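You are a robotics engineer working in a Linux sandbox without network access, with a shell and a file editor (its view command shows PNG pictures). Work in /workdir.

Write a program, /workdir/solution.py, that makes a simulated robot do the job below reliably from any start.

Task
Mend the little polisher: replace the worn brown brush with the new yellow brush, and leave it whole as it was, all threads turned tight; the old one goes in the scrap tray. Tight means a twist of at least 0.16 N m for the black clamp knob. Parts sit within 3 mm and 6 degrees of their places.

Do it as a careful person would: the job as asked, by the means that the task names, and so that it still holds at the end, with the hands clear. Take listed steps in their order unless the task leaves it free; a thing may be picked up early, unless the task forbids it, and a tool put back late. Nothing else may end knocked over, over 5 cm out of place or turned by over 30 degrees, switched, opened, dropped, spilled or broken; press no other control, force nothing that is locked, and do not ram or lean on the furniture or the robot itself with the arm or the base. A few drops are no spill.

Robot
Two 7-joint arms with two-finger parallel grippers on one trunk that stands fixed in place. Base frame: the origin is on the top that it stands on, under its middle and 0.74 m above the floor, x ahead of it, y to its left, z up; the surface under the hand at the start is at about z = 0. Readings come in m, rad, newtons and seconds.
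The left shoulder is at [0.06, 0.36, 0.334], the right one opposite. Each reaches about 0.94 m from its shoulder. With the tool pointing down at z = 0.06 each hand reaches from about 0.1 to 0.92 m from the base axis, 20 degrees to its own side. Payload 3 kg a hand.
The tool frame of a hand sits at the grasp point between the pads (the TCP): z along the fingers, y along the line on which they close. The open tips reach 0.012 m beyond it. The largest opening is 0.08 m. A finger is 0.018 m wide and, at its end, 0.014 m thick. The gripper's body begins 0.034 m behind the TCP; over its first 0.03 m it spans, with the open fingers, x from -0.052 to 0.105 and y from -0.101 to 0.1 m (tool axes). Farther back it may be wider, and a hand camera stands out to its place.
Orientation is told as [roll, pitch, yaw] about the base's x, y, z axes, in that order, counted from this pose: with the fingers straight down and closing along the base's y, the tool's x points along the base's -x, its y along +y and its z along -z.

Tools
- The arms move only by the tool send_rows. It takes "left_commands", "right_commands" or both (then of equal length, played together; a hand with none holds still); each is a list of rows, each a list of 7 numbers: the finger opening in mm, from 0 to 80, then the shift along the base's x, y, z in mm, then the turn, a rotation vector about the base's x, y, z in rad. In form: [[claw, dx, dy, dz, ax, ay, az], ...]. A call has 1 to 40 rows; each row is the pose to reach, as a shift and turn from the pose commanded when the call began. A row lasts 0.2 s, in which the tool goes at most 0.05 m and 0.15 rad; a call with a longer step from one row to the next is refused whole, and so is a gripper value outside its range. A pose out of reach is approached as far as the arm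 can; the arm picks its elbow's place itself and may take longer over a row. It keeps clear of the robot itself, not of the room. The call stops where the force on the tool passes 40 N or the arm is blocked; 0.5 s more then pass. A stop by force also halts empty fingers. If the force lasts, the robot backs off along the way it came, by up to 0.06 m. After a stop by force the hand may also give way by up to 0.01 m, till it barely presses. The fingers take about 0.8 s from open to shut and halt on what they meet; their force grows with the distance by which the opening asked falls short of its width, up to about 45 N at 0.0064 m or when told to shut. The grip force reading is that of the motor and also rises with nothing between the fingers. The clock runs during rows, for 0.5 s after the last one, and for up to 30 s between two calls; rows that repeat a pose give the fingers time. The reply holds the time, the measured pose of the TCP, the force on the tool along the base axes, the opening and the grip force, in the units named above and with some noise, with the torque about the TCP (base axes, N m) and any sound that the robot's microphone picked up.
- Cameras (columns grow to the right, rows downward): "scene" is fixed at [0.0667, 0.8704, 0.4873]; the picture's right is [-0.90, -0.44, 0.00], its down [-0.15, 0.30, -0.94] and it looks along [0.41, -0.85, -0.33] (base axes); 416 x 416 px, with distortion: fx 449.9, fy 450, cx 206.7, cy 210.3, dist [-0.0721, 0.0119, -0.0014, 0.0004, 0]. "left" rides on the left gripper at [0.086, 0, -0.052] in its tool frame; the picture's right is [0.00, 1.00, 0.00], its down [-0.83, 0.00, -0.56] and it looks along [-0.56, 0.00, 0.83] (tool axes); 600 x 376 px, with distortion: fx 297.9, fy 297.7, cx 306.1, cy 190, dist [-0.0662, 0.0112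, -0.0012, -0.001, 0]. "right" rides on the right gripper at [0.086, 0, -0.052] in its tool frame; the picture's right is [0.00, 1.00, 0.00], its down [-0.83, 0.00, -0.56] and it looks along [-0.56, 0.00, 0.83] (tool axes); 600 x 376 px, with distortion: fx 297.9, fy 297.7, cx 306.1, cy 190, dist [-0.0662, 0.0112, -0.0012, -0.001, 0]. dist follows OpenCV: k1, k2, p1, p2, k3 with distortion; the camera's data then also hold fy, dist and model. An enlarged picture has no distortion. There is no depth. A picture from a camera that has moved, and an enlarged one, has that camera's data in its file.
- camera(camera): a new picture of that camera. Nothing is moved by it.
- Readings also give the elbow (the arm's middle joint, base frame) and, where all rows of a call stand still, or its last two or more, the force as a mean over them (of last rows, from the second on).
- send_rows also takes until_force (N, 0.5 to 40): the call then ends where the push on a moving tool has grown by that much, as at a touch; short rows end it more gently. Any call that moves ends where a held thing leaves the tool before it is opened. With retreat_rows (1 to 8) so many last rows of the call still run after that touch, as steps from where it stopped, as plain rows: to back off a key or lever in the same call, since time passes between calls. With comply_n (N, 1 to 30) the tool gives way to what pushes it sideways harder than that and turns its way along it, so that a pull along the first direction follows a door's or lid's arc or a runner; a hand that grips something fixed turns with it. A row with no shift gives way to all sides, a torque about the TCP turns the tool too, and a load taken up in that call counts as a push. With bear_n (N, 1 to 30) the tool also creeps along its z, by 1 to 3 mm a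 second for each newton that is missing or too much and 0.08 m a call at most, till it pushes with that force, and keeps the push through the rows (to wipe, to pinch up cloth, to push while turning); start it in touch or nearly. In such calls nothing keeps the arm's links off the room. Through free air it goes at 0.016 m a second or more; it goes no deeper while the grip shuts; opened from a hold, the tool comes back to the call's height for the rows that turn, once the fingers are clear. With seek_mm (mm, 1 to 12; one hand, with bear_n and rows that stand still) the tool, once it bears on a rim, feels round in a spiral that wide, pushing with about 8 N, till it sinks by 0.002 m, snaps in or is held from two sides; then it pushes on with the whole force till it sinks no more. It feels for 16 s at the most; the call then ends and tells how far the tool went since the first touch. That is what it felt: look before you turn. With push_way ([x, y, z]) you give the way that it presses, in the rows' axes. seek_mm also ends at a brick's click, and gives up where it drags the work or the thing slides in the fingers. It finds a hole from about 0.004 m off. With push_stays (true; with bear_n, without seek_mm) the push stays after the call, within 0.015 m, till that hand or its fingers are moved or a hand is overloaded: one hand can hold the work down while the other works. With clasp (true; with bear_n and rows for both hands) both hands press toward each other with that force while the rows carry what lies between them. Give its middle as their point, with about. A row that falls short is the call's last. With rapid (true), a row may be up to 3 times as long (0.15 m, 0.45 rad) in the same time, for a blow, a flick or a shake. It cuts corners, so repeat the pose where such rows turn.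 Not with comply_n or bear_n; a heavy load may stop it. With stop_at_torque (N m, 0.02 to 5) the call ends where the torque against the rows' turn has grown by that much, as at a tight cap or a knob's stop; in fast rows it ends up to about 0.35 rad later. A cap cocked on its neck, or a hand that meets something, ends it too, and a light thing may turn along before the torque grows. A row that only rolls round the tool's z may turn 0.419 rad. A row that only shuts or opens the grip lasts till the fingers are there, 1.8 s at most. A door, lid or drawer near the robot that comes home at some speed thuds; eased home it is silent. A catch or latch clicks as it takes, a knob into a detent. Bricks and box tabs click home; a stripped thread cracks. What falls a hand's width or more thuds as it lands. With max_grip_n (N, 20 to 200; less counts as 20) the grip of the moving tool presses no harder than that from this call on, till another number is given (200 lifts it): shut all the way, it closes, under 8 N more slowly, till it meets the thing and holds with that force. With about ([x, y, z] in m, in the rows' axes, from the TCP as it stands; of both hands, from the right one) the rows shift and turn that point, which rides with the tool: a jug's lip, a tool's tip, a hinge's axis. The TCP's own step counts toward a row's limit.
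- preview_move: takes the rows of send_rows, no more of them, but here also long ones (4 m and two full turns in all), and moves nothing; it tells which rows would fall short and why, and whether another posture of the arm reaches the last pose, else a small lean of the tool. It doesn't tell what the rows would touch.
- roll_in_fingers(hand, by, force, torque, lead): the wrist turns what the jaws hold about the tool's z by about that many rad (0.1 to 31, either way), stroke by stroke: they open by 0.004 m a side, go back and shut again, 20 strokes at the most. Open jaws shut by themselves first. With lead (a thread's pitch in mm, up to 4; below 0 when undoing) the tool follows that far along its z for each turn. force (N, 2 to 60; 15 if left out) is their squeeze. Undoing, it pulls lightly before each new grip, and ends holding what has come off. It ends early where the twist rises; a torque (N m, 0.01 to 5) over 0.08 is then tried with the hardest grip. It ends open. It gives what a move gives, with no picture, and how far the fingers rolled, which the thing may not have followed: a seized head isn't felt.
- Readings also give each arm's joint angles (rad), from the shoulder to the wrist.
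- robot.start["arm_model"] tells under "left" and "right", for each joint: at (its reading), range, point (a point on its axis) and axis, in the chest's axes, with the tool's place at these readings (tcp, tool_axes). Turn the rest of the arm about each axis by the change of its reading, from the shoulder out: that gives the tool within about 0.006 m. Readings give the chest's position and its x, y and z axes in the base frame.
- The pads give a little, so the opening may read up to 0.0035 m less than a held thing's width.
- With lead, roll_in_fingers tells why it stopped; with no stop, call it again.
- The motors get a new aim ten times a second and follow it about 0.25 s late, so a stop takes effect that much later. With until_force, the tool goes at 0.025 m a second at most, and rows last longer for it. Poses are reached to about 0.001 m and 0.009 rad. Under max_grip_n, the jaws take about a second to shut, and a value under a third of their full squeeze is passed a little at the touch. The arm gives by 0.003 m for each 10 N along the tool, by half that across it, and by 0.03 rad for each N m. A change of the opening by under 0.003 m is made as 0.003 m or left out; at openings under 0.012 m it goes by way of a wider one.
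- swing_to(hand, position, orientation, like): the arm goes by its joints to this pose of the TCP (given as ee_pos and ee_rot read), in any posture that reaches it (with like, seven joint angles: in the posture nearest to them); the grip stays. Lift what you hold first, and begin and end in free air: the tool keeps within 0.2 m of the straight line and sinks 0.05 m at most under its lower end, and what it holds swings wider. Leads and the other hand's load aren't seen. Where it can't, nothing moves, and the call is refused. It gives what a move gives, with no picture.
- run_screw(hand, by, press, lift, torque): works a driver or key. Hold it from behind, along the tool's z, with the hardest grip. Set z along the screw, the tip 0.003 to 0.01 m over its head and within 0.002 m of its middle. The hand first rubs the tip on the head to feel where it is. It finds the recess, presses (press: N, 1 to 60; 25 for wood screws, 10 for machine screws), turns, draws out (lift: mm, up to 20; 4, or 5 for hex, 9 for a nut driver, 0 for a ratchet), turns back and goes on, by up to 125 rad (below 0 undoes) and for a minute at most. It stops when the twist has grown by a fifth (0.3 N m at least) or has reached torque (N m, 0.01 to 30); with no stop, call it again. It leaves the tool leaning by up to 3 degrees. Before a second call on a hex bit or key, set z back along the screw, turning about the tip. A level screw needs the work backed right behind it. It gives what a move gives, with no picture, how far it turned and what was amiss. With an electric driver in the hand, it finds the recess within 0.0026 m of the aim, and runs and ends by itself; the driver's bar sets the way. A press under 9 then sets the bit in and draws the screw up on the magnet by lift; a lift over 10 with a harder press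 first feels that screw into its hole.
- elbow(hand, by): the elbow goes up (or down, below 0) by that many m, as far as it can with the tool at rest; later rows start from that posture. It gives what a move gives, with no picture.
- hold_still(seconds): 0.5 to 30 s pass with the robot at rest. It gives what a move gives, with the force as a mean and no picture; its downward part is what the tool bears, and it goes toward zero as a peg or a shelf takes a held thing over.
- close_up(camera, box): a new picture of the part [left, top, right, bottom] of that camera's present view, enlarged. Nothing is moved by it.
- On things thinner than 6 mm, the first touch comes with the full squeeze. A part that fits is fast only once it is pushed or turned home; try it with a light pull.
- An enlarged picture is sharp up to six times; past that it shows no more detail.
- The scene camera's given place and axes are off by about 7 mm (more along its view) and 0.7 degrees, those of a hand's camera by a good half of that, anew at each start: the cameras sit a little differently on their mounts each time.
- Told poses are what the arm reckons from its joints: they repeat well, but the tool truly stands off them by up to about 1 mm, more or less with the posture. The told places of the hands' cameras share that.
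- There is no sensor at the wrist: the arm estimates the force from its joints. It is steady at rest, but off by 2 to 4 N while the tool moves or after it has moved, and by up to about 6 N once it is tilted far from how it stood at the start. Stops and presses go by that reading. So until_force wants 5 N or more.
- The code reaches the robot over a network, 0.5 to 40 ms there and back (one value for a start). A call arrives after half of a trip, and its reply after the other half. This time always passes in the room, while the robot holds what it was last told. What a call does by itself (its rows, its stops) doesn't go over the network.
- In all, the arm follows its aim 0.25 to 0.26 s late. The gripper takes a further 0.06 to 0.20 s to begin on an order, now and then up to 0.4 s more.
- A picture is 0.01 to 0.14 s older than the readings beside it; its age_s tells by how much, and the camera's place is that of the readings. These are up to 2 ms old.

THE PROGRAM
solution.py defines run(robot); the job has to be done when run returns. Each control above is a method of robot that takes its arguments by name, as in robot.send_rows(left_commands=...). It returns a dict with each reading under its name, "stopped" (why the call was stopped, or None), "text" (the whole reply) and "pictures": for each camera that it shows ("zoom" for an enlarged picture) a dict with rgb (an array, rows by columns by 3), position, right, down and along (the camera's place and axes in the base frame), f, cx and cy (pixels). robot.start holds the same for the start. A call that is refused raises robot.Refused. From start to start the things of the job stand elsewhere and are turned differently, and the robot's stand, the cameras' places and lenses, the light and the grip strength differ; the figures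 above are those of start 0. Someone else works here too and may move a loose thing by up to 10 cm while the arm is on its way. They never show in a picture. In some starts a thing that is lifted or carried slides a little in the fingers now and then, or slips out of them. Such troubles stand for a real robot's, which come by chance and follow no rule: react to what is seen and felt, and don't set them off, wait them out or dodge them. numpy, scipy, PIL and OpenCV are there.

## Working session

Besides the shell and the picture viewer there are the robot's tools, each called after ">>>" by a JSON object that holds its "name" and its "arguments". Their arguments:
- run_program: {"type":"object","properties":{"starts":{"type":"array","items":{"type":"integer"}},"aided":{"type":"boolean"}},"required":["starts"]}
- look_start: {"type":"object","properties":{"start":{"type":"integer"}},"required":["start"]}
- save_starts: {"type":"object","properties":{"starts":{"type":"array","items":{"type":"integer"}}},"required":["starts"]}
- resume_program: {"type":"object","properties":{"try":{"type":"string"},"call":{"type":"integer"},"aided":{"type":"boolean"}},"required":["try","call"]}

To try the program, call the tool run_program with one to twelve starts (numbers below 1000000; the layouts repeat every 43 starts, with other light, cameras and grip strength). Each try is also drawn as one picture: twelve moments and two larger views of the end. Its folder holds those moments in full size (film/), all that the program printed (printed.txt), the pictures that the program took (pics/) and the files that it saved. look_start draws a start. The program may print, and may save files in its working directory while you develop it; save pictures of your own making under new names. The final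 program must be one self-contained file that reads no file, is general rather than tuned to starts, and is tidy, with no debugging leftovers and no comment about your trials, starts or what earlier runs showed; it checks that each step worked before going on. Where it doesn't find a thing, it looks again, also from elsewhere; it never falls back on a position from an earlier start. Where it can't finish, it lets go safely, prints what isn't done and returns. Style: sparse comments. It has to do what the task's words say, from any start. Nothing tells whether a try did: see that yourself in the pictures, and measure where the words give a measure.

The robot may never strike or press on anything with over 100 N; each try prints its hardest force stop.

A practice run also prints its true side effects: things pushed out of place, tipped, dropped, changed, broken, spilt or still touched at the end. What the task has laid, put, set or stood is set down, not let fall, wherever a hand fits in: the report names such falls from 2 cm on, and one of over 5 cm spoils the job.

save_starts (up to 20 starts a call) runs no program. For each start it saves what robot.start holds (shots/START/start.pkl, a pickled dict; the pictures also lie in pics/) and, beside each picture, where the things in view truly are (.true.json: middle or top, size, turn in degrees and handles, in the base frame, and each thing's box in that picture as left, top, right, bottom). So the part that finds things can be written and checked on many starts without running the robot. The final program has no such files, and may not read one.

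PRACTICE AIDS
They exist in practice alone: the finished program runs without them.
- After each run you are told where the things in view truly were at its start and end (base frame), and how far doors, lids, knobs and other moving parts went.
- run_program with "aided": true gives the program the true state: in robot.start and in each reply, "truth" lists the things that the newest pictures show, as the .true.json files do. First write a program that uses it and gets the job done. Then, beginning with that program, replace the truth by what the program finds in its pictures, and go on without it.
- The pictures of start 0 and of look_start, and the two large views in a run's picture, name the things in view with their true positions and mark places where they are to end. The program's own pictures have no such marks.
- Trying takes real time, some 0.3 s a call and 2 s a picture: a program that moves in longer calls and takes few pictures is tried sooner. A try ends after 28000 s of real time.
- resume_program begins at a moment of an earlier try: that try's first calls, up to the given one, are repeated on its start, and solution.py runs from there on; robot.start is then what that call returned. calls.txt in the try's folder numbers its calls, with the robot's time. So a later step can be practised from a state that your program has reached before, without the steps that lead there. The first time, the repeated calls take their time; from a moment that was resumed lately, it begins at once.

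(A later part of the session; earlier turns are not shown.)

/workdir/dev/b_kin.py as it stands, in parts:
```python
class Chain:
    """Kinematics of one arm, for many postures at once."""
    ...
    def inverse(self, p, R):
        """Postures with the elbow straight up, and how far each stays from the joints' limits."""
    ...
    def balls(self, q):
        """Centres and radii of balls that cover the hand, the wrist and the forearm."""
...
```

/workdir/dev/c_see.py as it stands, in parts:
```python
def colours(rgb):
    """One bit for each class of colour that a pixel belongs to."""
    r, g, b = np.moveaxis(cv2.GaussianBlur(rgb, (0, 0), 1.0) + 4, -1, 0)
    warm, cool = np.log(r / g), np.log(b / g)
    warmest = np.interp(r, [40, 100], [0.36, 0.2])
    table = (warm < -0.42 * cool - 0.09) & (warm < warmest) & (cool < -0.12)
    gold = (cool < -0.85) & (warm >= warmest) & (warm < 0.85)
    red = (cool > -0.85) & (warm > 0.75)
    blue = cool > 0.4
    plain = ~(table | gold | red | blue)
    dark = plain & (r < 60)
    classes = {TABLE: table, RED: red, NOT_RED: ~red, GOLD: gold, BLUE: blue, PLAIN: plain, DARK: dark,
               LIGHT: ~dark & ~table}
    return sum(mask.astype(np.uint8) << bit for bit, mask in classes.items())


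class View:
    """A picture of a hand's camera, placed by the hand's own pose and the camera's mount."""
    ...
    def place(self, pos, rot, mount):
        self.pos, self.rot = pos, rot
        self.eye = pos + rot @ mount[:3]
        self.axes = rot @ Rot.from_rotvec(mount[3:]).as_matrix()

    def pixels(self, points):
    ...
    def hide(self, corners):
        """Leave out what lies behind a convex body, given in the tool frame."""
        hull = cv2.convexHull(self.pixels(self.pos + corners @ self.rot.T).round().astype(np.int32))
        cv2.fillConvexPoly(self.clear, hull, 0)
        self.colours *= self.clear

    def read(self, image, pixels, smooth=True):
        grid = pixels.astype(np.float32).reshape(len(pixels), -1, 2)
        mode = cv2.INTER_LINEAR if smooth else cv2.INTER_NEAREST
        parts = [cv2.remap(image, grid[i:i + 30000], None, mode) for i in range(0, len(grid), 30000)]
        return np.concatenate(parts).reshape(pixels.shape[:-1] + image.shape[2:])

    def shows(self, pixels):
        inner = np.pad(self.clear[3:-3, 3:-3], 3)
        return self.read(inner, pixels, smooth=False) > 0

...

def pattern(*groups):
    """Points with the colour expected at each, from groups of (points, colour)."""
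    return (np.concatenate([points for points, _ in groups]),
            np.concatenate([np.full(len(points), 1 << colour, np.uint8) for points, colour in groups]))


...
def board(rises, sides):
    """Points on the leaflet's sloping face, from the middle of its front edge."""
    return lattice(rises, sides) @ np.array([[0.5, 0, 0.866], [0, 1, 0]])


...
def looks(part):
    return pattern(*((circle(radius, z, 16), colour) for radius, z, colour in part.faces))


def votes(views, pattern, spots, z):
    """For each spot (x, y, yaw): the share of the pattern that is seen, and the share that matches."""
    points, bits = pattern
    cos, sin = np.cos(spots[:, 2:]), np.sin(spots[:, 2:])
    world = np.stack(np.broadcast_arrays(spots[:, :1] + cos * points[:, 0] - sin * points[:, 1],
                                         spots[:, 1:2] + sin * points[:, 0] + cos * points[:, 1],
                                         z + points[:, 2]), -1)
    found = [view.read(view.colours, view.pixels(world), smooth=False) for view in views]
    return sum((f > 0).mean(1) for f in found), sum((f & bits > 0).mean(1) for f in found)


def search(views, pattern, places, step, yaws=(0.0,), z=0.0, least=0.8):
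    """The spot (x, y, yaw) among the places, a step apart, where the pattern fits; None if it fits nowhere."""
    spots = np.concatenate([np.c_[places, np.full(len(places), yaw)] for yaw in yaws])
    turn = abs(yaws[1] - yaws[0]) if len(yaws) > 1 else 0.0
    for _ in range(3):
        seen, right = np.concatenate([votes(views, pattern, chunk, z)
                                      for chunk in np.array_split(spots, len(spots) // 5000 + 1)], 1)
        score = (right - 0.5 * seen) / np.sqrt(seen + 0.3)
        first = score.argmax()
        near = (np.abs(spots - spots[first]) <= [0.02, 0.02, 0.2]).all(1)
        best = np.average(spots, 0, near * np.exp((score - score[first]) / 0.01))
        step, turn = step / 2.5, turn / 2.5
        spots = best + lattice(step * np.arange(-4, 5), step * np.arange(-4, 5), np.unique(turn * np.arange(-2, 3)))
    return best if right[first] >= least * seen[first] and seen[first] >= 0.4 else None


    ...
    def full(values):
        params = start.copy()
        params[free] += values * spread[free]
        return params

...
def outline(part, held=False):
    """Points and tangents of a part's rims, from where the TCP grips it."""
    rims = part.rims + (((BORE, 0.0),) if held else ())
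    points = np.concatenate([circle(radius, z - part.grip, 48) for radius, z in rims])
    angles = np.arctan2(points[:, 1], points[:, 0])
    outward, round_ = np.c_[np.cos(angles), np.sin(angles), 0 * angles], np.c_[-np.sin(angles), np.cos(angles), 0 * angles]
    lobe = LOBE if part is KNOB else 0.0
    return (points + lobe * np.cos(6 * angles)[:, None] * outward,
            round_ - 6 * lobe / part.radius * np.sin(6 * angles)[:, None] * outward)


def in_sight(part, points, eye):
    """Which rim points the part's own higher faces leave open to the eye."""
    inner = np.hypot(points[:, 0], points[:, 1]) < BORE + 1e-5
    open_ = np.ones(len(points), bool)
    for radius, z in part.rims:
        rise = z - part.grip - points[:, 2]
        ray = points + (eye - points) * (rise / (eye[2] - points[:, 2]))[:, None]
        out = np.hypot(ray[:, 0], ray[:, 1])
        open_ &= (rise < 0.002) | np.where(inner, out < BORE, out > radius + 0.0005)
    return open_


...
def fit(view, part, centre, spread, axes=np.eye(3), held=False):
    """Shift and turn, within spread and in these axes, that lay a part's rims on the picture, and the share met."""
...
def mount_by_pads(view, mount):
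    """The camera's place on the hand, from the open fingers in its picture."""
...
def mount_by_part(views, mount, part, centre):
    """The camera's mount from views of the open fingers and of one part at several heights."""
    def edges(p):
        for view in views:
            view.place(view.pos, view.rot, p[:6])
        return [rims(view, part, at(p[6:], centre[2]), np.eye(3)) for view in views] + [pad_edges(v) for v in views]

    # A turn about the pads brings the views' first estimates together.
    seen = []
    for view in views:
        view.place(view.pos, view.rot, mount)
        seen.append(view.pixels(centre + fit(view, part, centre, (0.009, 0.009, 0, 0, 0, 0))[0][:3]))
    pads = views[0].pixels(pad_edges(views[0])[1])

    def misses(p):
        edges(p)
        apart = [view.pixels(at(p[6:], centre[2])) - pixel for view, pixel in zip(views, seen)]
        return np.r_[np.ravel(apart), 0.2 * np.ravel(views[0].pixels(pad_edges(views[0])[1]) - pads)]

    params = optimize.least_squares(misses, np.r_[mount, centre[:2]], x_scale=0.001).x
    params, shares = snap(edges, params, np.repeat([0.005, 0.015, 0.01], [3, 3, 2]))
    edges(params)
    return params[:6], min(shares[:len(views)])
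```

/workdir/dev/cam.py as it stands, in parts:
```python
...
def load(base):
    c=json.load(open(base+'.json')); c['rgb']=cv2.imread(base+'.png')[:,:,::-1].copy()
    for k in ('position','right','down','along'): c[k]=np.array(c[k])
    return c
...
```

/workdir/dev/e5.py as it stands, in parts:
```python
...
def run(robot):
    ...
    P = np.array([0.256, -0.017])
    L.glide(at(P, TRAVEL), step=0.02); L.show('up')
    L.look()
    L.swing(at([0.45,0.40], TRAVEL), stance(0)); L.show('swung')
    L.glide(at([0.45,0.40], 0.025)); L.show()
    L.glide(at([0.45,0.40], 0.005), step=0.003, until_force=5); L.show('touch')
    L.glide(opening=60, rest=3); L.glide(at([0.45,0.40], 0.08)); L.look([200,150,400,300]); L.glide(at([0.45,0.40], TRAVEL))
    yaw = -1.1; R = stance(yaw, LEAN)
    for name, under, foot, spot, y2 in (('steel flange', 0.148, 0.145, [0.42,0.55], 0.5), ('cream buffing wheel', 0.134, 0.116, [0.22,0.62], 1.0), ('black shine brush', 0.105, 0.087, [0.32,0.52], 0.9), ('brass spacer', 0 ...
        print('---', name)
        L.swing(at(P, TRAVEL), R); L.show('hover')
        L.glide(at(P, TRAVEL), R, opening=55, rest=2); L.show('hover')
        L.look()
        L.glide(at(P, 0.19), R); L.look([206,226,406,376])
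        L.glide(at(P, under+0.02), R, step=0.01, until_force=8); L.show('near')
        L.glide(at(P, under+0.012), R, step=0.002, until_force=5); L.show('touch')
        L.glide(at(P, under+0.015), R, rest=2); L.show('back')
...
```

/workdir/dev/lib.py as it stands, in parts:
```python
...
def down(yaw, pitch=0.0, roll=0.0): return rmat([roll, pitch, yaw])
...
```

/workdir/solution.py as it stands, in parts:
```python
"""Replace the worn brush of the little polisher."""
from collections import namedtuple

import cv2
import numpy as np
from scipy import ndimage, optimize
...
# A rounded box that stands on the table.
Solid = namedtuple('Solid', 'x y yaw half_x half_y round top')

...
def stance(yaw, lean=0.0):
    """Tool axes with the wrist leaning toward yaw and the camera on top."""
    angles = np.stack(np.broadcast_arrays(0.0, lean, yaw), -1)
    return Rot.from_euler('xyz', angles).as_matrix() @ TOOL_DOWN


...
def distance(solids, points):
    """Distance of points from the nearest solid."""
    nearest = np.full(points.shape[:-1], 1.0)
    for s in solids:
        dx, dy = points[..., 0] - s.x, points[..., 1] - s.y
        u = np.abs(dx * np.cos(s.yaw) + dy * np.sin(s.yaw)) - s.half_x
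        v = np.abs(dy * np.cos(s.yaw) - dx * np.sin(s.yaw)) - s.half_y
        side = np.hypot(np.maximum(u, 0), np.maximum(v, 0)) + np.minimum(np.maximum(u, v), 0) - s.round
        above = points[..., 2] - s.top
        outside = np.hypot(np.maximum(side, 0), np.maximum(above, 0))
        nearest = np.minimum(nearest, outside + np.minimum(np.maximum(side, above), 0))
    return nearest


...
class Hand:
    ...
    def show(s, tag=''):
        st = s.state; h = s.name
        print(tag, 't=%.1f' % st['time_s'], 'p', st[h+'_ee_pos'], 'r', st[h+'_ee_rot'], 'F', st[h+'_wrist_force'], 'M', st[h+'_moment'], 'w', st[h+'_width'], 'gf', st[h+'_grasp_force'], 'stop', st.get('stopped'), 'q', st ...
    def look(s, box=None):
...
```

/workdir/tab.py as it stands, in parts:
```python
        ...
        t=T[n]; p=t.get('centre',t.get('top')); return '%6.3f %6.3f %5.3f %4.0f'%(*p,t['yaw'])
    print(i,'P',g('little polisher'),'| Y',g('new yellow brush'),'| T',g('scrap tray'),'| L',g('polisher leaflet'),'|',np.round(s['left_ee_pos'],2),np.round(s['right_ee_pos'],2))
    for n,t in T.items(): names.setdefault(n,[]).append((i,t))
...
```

View /tmp/m.png

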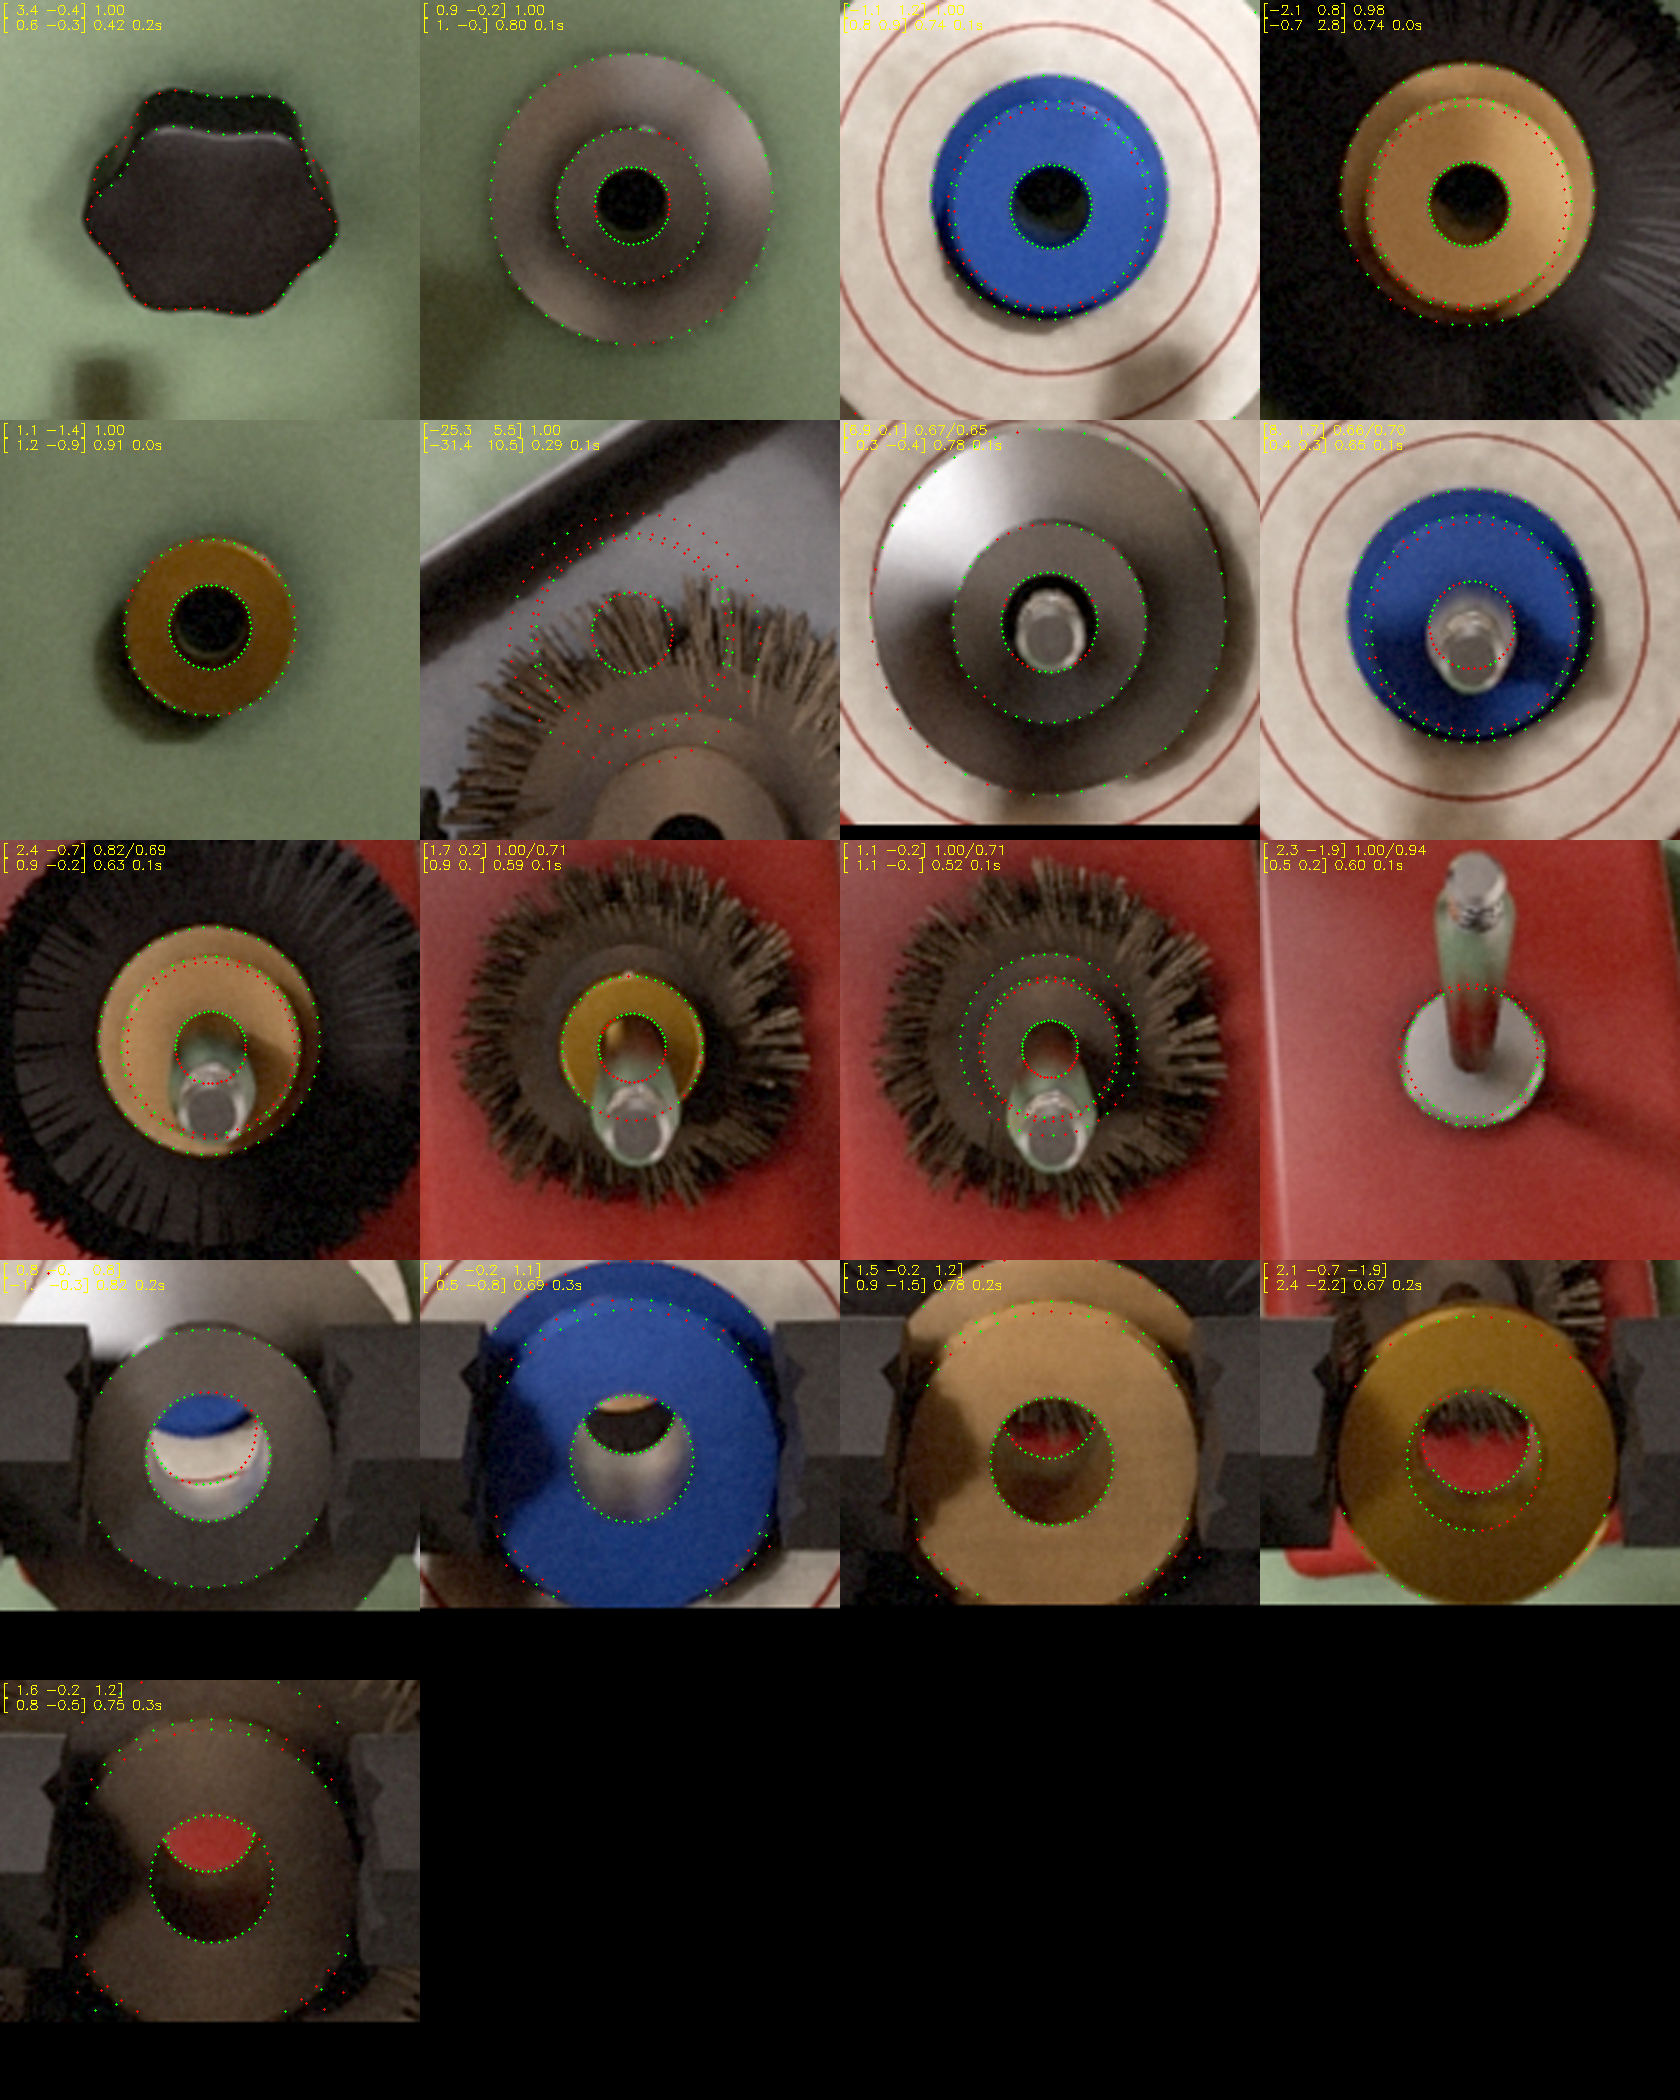

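```bash
cd /workdir; cat > dev/a_head.py <<'E'
"""Replace the worn brush of the little polisher.

The parts come off the spindle one by one and wait on the table, the worn brush goes in the tray,
and the stack is built up again on the new brush. All places are measured with the hands' cameras.
"""
from collections import namedtuple
from dataclasses import dataclass

import cv2
import numpy as np
from scipy import ndimage, optimize
from scipy.spatial.transform import Rotation as Rot

UP = np.array([0.0, 0.0, 1.0])
TOOL_DOWN = np.diag([-1.0, 1.0, -1.0])
# At this lean the spindle passes between the palm and the hand's camera.
LEAN = np.pi / 4
TRAVEL = 0.24

SPINDLE_TOP = 0.170
KNOB_ON_TIP = 0.166
COLLAR_TOP = 0.046
BASE_TOP = 0.040
TRAY_FLOOR = 0.004
BORE = 0.0063

TABLE, RED, NOT_RED, GOLD, BLUE, PLAIN, BROWN, DARK, LIGHT = range(9)

# A rounded box that stands on the table.
Solid = namedtuple('Solid', 'x y yaw half_x half_y round top')

# Balls round the gripper and the wrist: x, y, z in the tool frame, and the radius.
HAND_BALLS = np.array(
    [[0, y, -0.004, 0.013] for y in (-0.034, 0.034)]
    + [[0, y, z, 0.024] for y in (-0.082, -0.04, 0, 0.04, 0.082) for z in (-0.056, -0.088)]
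    + [[0.094, 0, -0.066, 0.026], [-0.041, 0, -0.055, 0.02], [-0.041, 0, -0.075, 0.02]]
    + [[0, 0, z, 0.052] for z in (-0.14, -0.19, -0.24)])


class Trouble(Exception):
    """The job can't go on."""


class Again(Exception):
    """The step has to be planned anew."""


class Slip(Exception):
    """The held part has left the fingers."""


def wrap(angle):
    return (angle + np.pi) % (2 * np.pi) - np.pi


def heading(yaw):
    return np.stack(np.broadcast_arrays(np.cos(yaw), np.sin(yaw), 0.0), -1)


def at(xy, z):
    return np.array([xy[0], xy[1], z])


def apart(a, b):
    return np.hypot(a[0] - b[0], a[1] - b[1])


def stance(yaw, lean=0.0):
    """Tool axes with the wrist leaning toward yaw and the camera on top."""
    angles = np.stack(np.broadcast_arrays(0.0, lean, yaw), -1)
    return Rot.from_euler('xyz', angles).as_matrix() @ TOOL_DOWN


def span(half, step):
    return step * np.arange(-int(half / step), int(half / step) + 1)


def lattice(*axes):
    return np.stack(np.meshgrid(*axes, indexing='ij'), -1).reshape(-1, len(axes))


def circle(radius, z, count):
    return radius * heading(np.linspace(0, 2 * np.pi, count, endpoint=False)) + z * UP


def frame(half_x, half_y, z):
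    shares = np.linspace(-0.85, 0.85, 5)
    return np.r_[lattice(half_x * shares, [-half_y, half_y], [z]), lattice([-half_x, half_x], half_y * shares, [z])]


def board(rises, sides):
    """Points on the leaflet's sloping face, from the middle of its front edge."""
    return lattice(rises, sides) @ np.array([[0.5, 0, 0.866], [0, 1, 0]])


def pattern(*groups):
    """Points with the colour expected at each, from groups of (points, colour)."""
    return (np.concatenate([points for points, _ in groups]),
            np.concatenate([np.full(len(points), 1 << colour, np.uint16) for points, colour in groups]))


def rings(*faces):
    return pattern(*((circle(radius, z, 16), colour) for radius, z, colour in faces))


def post(xy, radius, top):
    return Solid(xy[0], xy[1], 0.0, 0.0, 0.0, radius, top)


def distance(solids, points):
    """Distance of points from the nearest solid."""
    nearest = np.full(points.shape[:-1], 1.0)
    for s in solids:
        dx, dy = points[..., 0] - s.x, points[..., 1] - s.y
        u = np.abs(dx * np.cos(s.yaw) + dy * np.sin(s.yaw)) - s.half_x
        v = np.abs(dy * np.cos(s.yaw) - dx * np.sin(s.yaw)) - s.half_y
        side = np.hypot(np.maximum(u, 0), np.maximum(v, 0)) + np.minimum(np.maximum(u, v), 0) - s.round
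        above = points[..., 2] - s.top
        outside = np.hypot(np.maximum(side, 0), np.maximum(above, 0))
        nearest = np.minimum(nearest, outside + np.minimum(np.maximum(side, above), 0))
    return nearest


@dataclass(eq=False)
class Thing:
    name: str
    looks: tuple = ()
    yaws: tuple = (0.0,)
    least: float = 0.8  # share of its looks that has to match


@dataclass(eq=False)
class Part(Thing):
    rims: tuple = ()  # circles: radius, height over the foot
    height: float = 0.029
    radius: float = 0.047
    grip: float = 0.0338  # height of the TCP over the foot
    width: float = 0.030  # as the fingers read it
    lean: float = LEAN
    lobe: float = 0.0


BASE = Thing('polisher', pattern((frame(0.078, 0.058, BASE_TOP), RED), (frame(0.071, 0.051, BASE_TOP), RED),
                                 (frame(0.094, 0.074, 0.025), NOT_RED), (frame(0.104, 0.084, 0.025), TABLE)),
             tuple(span(1.5, 0.31)), 0.6)
TRAY = Thing('scrap tray', pattern((frame(0.069, 0.059, 0.016), PLAIN), (frame(0.05, 0.04, 0.01), PLAIN),
                                   (frame(0.083, 0.073, 0.012), TABLE), (frame(0.093, 0.083, 0.012), TABLE)),
             tuple(span(1.5, 0.35)))
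LEAFLET = Thing('leaflet', pattern((board([0.008, 0.02], span(0.2, 0.049)), PLAIN),
                                   (board([0.02, 0.04, 0.06], [-0.2, 0.2]), PLAIN),
                                   (lattice([-0.008, -0.02], span(0.2, 0.049), [0.0]), TABLE),
                                   (board([0.005, 0.02, 0.035], [-0.222, 0.222]), TABLE)),
                tuple(span(0.65, 0.1)), 0.88)

HUB = ((BORE, 0.029), (0.015, 0.029), (0.016, 0.028))
WHEEL_RIM = (0.0469, 0.018)
WORN = Part('worn brush', rings((0.003, 0.029, DARK), (0.011, 0.029, BROWN), (0.019, 0.019, BROWN),
                                (0.027, 0.017, BROWN)), rims=HUB + ((0.021, 0.019),))
YELLOW = Part('yellow brush', rings((0.027, 0.017, GOLD), (0.040, 0.017, GOLD), (0.056, 0.005, TABLE)),
              rims=HUB + ((0.021, 0.019),))
BLACK = Part('black brush', rings((0.012, 0.029, LIGHT), (0.026, 0.017, DARK), (0.039, 0.017, DARK),
                                  (0.056, 0.005, TABLE)), rims=HUB + ((0.021, 0.019),))
CREAM = Part('buffing wheel', rings((0.012, 0.029, BLUE), (0.024, 0.018, PLAIN), (0.042, 0.018, PLAIN),
                                    (0.056, 0.005, TABLE)), rims=HUB + ((0.0197, 0.019), WHEEL_RIM))
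SPACER = Part('spacer', rings((0.010, 0.012, GOLD), (0.012, 0.012, GOLD), (0.022, 0.005, TABLE)),
              rims=((0.0071, 0.012), (0.0149, 0.0115)), height=0.012, radius=0.015, grip=0.017, width=0.029)
FLANGE = Part('flange', rings((0.012, 0.008, PLAIN), (0.022, 0.003, PLAIN), (0.032, 0.001, TABLE)),
              rims=((0.0064, 0.013), (0.013, 0.013), (0.026, 0.0028)), height=0.013, radius=0.026, grip=0.0188,
              width=0.025)
KNOB = Part('knob', rings((0.006, 0.013, PLAIN), (0.014, 0.013, PLAIN), (0.026, 0.013, TABLE)),
            rims=((0.0185, 0.0185), (0.0185, 0.007)), height=0.020, radius=0.020, grip=0.014, width=0.0375,
            lean=0.0, lobe=0.0013)
# What shows of the bare spindle's foot, and of the wheel under the knob.
COLLAR = Part('collar', rims=((0.0178, 0.0), (0.0198, -0.003)), grip=0.0)
WHEEL = Part('wheel', rims=(WHEEL_RIM,), grip=0.0)

OVER_THE_BRUSH = (SPACER, BLACK, CREAM, FLANGE, KNOB)


E
python3 - <<'E'
s=open('/workdir/dev/c_see.py').read()
a=s.index('def pattern('); b=s.index('def votes(')
s=s[:a]+s[b:]
s=s.replace('''    classes = {TABLE: table, RED: red, NOT_RED: ~red, GOLD: gold, BLUE: blue, PLAIN: plain, DARK: dark,
               LIGHT: ~dark & ~table}
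    return sum(mask.astype(np.uint8) << bit for bit, mask in classes.items())''','''    classes = {TABLE: table, RED: red, NOT_RED: ~red, GOLD: gold, BLUE: blue, PLAIN: plain,
               BROWN: plain & (warm > 0.2), DARK: dark, LIGHT: ~dark & ~table}
    return sum(mask.astype(np.uint16) << bit for bit, mask in classes.items())''')
s=s.replace('def votes(views, pattern, spots, z):','def votes(views, thing, spots, z):').replace('''the share of the pattern that is seen, and the share that matches."""
    points, bits = pattern''','''the share of a thing's looks that is in view, and the share that matches."""
    points, bits = thing.looks''')
a=s.index('def search('); b=s.index('    for _ in range(3):\n        seen, right')
s=s[:a]+'''def search(views, thing, middle, reach, z=0.0):
    """The spot (x, y, yaw) within reach of the middle where a thing's looks fit best; None if they fit nowhere."""
    step = min(0.015, 0.2 * np.abs(thing.looks[0][:, :2]).max())
    turn = np.ptp(thing.yaws[:2])
    spots = lattice(middle[0] + span(reach[0], step), middle[1] + span(reach[1], step), thing.yaws)
'''+s[b:]
s=s.replace('votes(views, pattern, chunk, z)','votes(views, thing, chunk, z)').replace('>= least * seen','>= thing.least * seen')
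a=s.index('    outward, round_ ='); b=s.index('def in_sight')
s=s[:a]+'''    return (points + part.lobe * np.cos(6 * angles)[:, None] * heading(angles),
            heading(angles + np.pi / 2) - 6 * part.lobe / part.radius * np.sin(6 * angles)[:, None] * heading(angles))


'''+s[b:]
open('/workdir/dev/c_see.py','w').write(s)
E
cat > dev/d_arm.py <<'E'
class Arm:
    """One arm with its gripper and camera; aim and aim_rot are the pose last commanded."""

    def __init__(self, robot, name, state):
        self.robot, self.name, self.state = robot, name, state
        self.chain = Chain(state['arm_model'][name], np.array(state['chest position']))
        self.side = np.sign(self.chain.shoulder[1])
        self.opening = min(80.0, 1000 * self.width)
        self.held = None
        self.resting = False
        self.calibrated = False
        self.aim, self.aim_rot = self.pos, self.rot
        camera = robot.start['pictures'][name]
        axes = np.array([camera['right'], camera['down'], camera['along']]).T
        self.mount = np.r_[(camera['position'] - self.pos) @ self.rot, Rot.from_matrix(self.rot.T @ axes).as_rotvec()]

    def reading(self, key):
        return np.array(self.state[f'{self.name}_{key}'], float)

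    @property
    def pos(self):
        return self.reading('ee_pos')

    @property
    def rot(self):
        return Rot.from_euler('xyz', self.reading('ee_rot')).as_matrix() @ TOOL_DOWN

    @property
    def width(self):
        return float(self.reading('width'))

    def call(self, tool, **options):
        reply = getattr(self.robot, tool)(**options)
        self.state.update(reply)
        return reply

    def bearing(self, point):
        return np.arctan2(point[1] - self.chain.shoulder[1], point[0] - self.chain.shoulder[0])

    def check_hold(self, stopped):
        if self.held and ('left the tool' in (stopped or '') or self.width < self.held.width - 0.006):
            raise Slip

    def follow(self, points, rots, settle=0, **options):
        """Go through these poses; returns why the move was stopped, if it was."""
        self.resting = False
        for first in range(0, len(points), 22):
            p, R = points[first:first + 22], rots[first:first + 22]
            rows = np.c_[np.full(len(p), self.opening), 1000 * (p - self.aim),
                         Rot.from_matrix(R @ self.aim_rot.T).as_rotvec()].tolist()
            rows += rows[-1:] * settle * (first + 22 >= len(points))
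            stopped = self.call('send_rows', **{f'{self.name}_commands': rows}, **options)['stopped']
            self.aim, self.aim_rot = p[-1], R[-1]
            if stopped and 'as much as was asked' in stopped:
                self.aim = at(self.aim, self.pos[2])
            elif stopped or np.linalg.norm(self.pos - self.aim) > 0.01:
                self.aim, self.aim_rot = self.pos, self.rot
                stopped = stopped or 'fell short'
            self.check_hold(stopped)
            if stopped:
                return stopped
        return None

    def glide(self, point, rot=None, step=0.03, **options):
        turn = np.zeros(3) if rot is None else Rot.from_matrix(rot @ self.aim_rot.T).as_rotvec()
        count = int(max(np.linalg.norm(point - self.aim) / step, np.linalg.norm(turn) / 0.12)) + 1
        shares = np.linspace(0, 1, count + 1)[1:, None]
        return self.follow(self.aim + shares * (point - self.aim),
                           Rot.from_rotvec(shares * turn).as_matrix() @ self.aim_rot, **options)

    def feel(self, z, force, step=0.006):
        """Go straight up or down to this height; returns whether something stopped the hand before."""
        return bool(self.glide(at(self.aim, z), step=step, until_force=force))

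    def fingers(self, opening):
        self.opening = opening
        self.follow(self.aim[None], self.aim_rot[None], settle=3)

    def grasp(self, part):
        # Short of shut, so that emptied fingers don't close on the spindle.
        self.fingers(1000 * part.width - 9)
        if abs(self.width - part.width) > 0.004:
            return False
        self.held = part
        return True

    def release(self, opening=55):
        self.held = None
        self.fingers(opening)

    def swing(self, point, rot):
        """Go by the joints, in free air, to the posture with the elbow up."""
        posture = self.chain.inverse(point[None], rot[None])[0][0]
        try:
            stopped = self.call('swing_to', hand=self.name, position=point.tolist(), like=posture.tolist(),
                                orientation=Rot.from_matrix(rot @ TOOL_DOWN).as_euler('xyz').tolist())['stopped']
        except self.robot.Refused:
            return 'refused'
        self.resting = False
        self.aim, self.aim_rot = (self.pos, self.rot) if stopped else (point, rot)
        self.check_hold(stopped)
        return stopped

    def roll(self, by, **options):
        reply = self.call('roll_in_fingers', hand=self.name, by=by, force=25, lead=np.sign(by) * 1.25, **options)
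        self.aim, self.aim_rot, self.opening = self.pos, self.rot, 1000 * self.width
        return reply['stopped'] or '', abs(reply['fingers rolled'])

    def route(self, point, yaw, lean, height):
        """Poses that lead up, round the arm's own base at this height or above, and down."""
        yaw_now = np.arctan2(-self.aim_rot[0, 1], self.aim_rot[1, 1])
        lean_now = np.arctan2(-self.aim_rot[:, 2] @ heading(yaw_now), -self.aim_rot[2, 2])
        start, end = (np.array([apart(p, self.chain.shoulder), self.bearing(p), wrap(y - self.bearing(p)), tip, p[2]])
                      for p, y, tip in ((self.aim, yaw_now, lean_now), (point, yaw, lean)))
        keys = [start, np.r_[start[:4], max(start[4], height)], np.r_[end[:4], max(end[4], height)], end]
        legs = [end[None]]
        for a, b in zip(keys[-2::-1], keys[:0:-1]):
            out, round_, turn, tip, rise = b - a
            rows = max(np.linalg.norm([out, max(a[0], b[0]) * round_, rise]) / 0.028, np.hypot(round_ + turn, tip) / 0.08)
            shares = np.linspace(0, np.pi, int(np.ceil(rows - 1e-6)), endpoint=False)
            legs.insert(0, a + (1 - np.cos(shares))[:, None] / 2 * (b - a))
        out, bearing, turn, tip, z = np.concatenate(legs).T
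        points = at(self.chain.shoulder, 0) + out[:, None] * heading(bearing) + z[:, None] * UP
        return points, stance(bearing + turn, tip)

    def merit(self, points, rots, solids):
        """For each pose: 1 or more if it is well clear of the joints' limits and the solids, below 0 if not."""
        postures, slack = self.chain.inverse(points, rots)
        centres, radii = self.chain.balls(postures)
        return np.minimum(slack / 0.4, (distance(solids, centres) - radii).min(1) / 0.03)

    def look(self, mask=True):
        view = View(self.call('camera', camera=self.name)['pictures'][self.name], self.pos, self.rot, self.mount)
        for side in (-1, 1) if mask else ():
            pad = self.width / 2
            view.hide(lattice([-0.011, 0.011], side * (pad + np.array([0, 0.016])), [-0.008, 0.012]))
            view.hide(np.r_[lattice([-0.011, 0.011], side * (pad + np.array([0.006, 0.018])), [-0.006]),
                            lattice([-0.013, 0.013], side * (pad + np.array([0.012, 0.04])), [-0.035])])
        return view

    def look_past(self):
        """A view of the room, without what the hand holds."""
        view = self.look()
        if self.held:
            radius, grip = self.held.radius + 0.003, self.held.grip
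            view.hide(np.r_[circle(radius, 0.02 - grip, 24), circle(radius, -grip, 24)] @ stance(0, self.held.lean))
        return view

    def in_fingers(self):
        """Where the held part's grip point lies, and how it is turned, in the axes of a part held upright."""
        view = self.look()
        axes = view.rot @ stance(0, self.held.lean).T
        params, share = fit(view, self.held, view.pos, (0.006, 0.001, 0.007, 0.03, 0.3, 0), axes, held=True)
        return params if share > 0.45 else None


E
cat > dev/e_job.py <<'E'
class Job:
    def __init__(self, robot):
        state = dict(robot.start)
        self.arms = [Arm(robot, name, state) for name in ('left', 'right')]
        self.stack = [WORN, *OVER_THE_BRUSH]
        self.spots = {}
        self.floors = {}
        self.room = None
        self.tight = False

    # What is where

    def seat(self, part):
        """Height of a part's foot on the spindle."""
        under = self.stack[:self.stack.index(part)] if part in self.stack else self.stack
        return COLLAR_TOP + sum(p.height for p in under) + 0.001 * (part is KNOB)

    def home(self, part):
        if part in self.stack:
            return BASE
        return TRAY if self.floors.get(part) == TRAY_FLOOR else None

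    def solids(self, arm, but=None):
        other = next(a for a in self.arms if a is not arm)
        solids = [post((0, 0), 0.045, 2.0), Solid(0, 0, 0, 0.04, 0.08, 0.02, 0.13),
                  post(arm.chain.shoulder, 0.065, 0.40), post(other.chain.shoulder, 0.12, 0.75),
                  post(other.aim, 0.16, 0.75), Solid(1.6, 0, 0, 1.0, 2.0, 0, 0.21), Solid(1.76, 0, 0, 1.0, 2.0, 0, 2.0)]
        for thing, (x, y, yaw) in self.spots.items():
            if thing is but:
                continue
            if thing is BASE:
                solids += [Solid(x, y, yaw, 0.087, 0.067, 0, BASE_TOP), post((x, y), 0.047, SPINDLE_TOP + 0.005)]
            elif thing is TRAY:
                solids.append(Solid(x, y, yaw, 0.075, 0.065, 0, 0.022))
            elif thing is LEAFLET:
                for front in np.arange(0, 0.15, 0.03):
                    middle = at((x, y), 0) + (front + 0.2) / 2 * heading(yaw)
                    solids.append(Solid(*middle[:2], yaw, (0.2 - front) / 2, 0.21, 0.008, 1.75 * front + 0.05))
            else:
                solids.append(post((x, y), thing.radius, self.floors[thing] + thing.height))
        return solids

    def find(self, thing, views, middle, reach):
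        """Note where the views show a thing near the middle; returns whether they do."""
        floors = [0.0] if not isinstance(thing, Part) else [TRAY_FLOOR] if thing is WORN else [0.0]
        for z in floors:
            spot = search(views, thing, middle, reach, z)
            if spot is None:
                continue
            if isinstance(thing, Part):
                if any(apart(spot, s) < other.radius + 0.01 for other, s in self.spots.items()
                       if isinstance(other, Part) and other is not thing):
                    continue
                in_tray = distance([Solid(*self.spots[TRAY], 0.072, 0.062, 0, 1)], at(spot, 0)) < -0.6 * thing.radius
                self.floors[thing] = TRAY_FLOOR if in_tray else 0.0
            self.spots[thing] = spot
            return True
        return False

    def notice(self, view):
        """Follow things that no longer show where they were."""
        for thing, spot in list(self.spots.items()):
            seen, right = votes([view], thing, spot[None], self.floors.get(thing, 0.0))
            if seen > 0.5 and right < (thing.least - 0.2) * seen:
                self.find(thing, [view], spot, (0.12, 0.12))

    def survey(self):
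        views = []
        for arm in self.arms:
            arm.release(80)
            arm.glide(at(arm.aim, max(arm.aim[2], 0.40)))
            self.rest(arm)
        for arm in self.arms:
            for _ in range(3):
                mount, share = mount_by_pads(arm.look(mask=False), arm.mount)
                if share > 0.6:
                    arm.mount = mount
                    break
                arm.swing(arm.aim + 0.03 * UP, stance(0.4 * arm.side, 0.5))
            else:
                raise Trouble(f"the {arm.name} camera doesn't show the fingers")
            views.append(arm.look())
        missing = [BASE, TRAY, LEAFLET, YELLOW]
        for point in ((0.42, 0.18, 0.45), (0.48, 0.38, 0.45), (0.32, 0.12, 0.5)):
            for arm in self.arms:
                arm.swing(np.array(point) * [1, arm.side, 1], stance(0, 0.6))
                views.append(arm.look())
                self.rest(arm)
            missing = [thing for thing in missing if not self.find(thing, views, (0.32, 0), (0.32, 0.68))]
            if not missing:
                break
        if set(missing) - {LEAFLET}:
            raise Trouble("can't find the " + ', '.join(thing.name for thing in missing))
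        cells = lattice(np.arange(0, 0.7, 0.005), np.arange(-0.8, 0.8, 0.005), [0.0]).reshape(140, -1, 3)
        free = np.any([view.read(view.colours, view.pixels(cells), smooth=False) >> TABLE & 1 for view in views], 0)
        self.room = cells[::5, ::5].reshape(-1, 3), 0.005 * ndimage.distance_transform_edt(np.pad(free, 1))[1:-1:5, 1:-1:5].ravel()

    def hunt(self, arm, thing, middle):
        """Look for a thing from higher up and from all sides."""
        self.activate(arm)
        lookouts = [at(middle, 0.38) + reach * heading(yaw) for reach, yaw in
                    ((0.1, 0), (0.2, 1.2), (0.2, -1.2), (0.12, 2.6), (0.12, -2.6))]
        for point in lookouts + [np.array([0.42, y * arm.side, 0.45]) for y in (0.18, 0.4, -0.05)]:
            merit, yaw = self.approach(arm, point, [point[2]], 0.6)
            if merit > 0:
                self.travel(arm, point, yaw, 0.6)
                if self.find(thing, [arm.look_past()], point, (0.35, 0.35)):
                    return True
        return False

    # Getting there

    def approach(self, arm, xy, heights, lean, but=None, step=0.15):
        """The best yaw to work at a place from, with its merit."""
        turns = span(2.4, step)
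        yaws = arm.bearing(xy) + np.repeat(turns, len(heights))
        points = np.tile([at(xy, z) for z in heights], (len(turns), 1))
        merits = arm.merit(points, stance(yaws, lean), self.solids(arm, but)).reshape(len(turns), -1).min(1)
        best = (np.tanh(merits) - 0.04 * np.abs(turns)).argmax()
        return merits[best], arm.bearing(xy) + turns[best]

    def site(self, arm, part, thing):
        """Merit and yaw for handling a part on the spindle, in the tray or where it lies."""
        foot = self.seat(part) if thing is BASE else TRAY_FLOOR if thing is TRAY else self.floors[part]
        heights = np.linspace(foot + part.grip, TRAVEL, 4)
        return self.approach(arm, self.spots[thing], heights, part.lean, but=thing)

    def parking(self, arm, part):
        """A free place on the table for the held part, and the yaw to work there from."""
        cells, room = self.room
        room = np.minimum(room, distance(self.solids(arm), cells)) - part.radius
        cost = np.linalg.norm(cells[:, :2] - arm.aim[:2], axis=1) - 3 * np.minimum(room, 0.07)
        order = [i for i in np.argsort(cost) if room[i] > 0.025]
        best, tried = (0, None, None), []
        for cell in cells[order]:
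            if best[0] >= 0.9 or len(tried) >= 60:
                break
            if all(apart(cell, other) > 0.04 for other in tried):
                tried.append(cell)
                merit, yaw = self.approach(arm, cell, (part.grip, 0.12, TRAVEL), part.lean, step=0.3)
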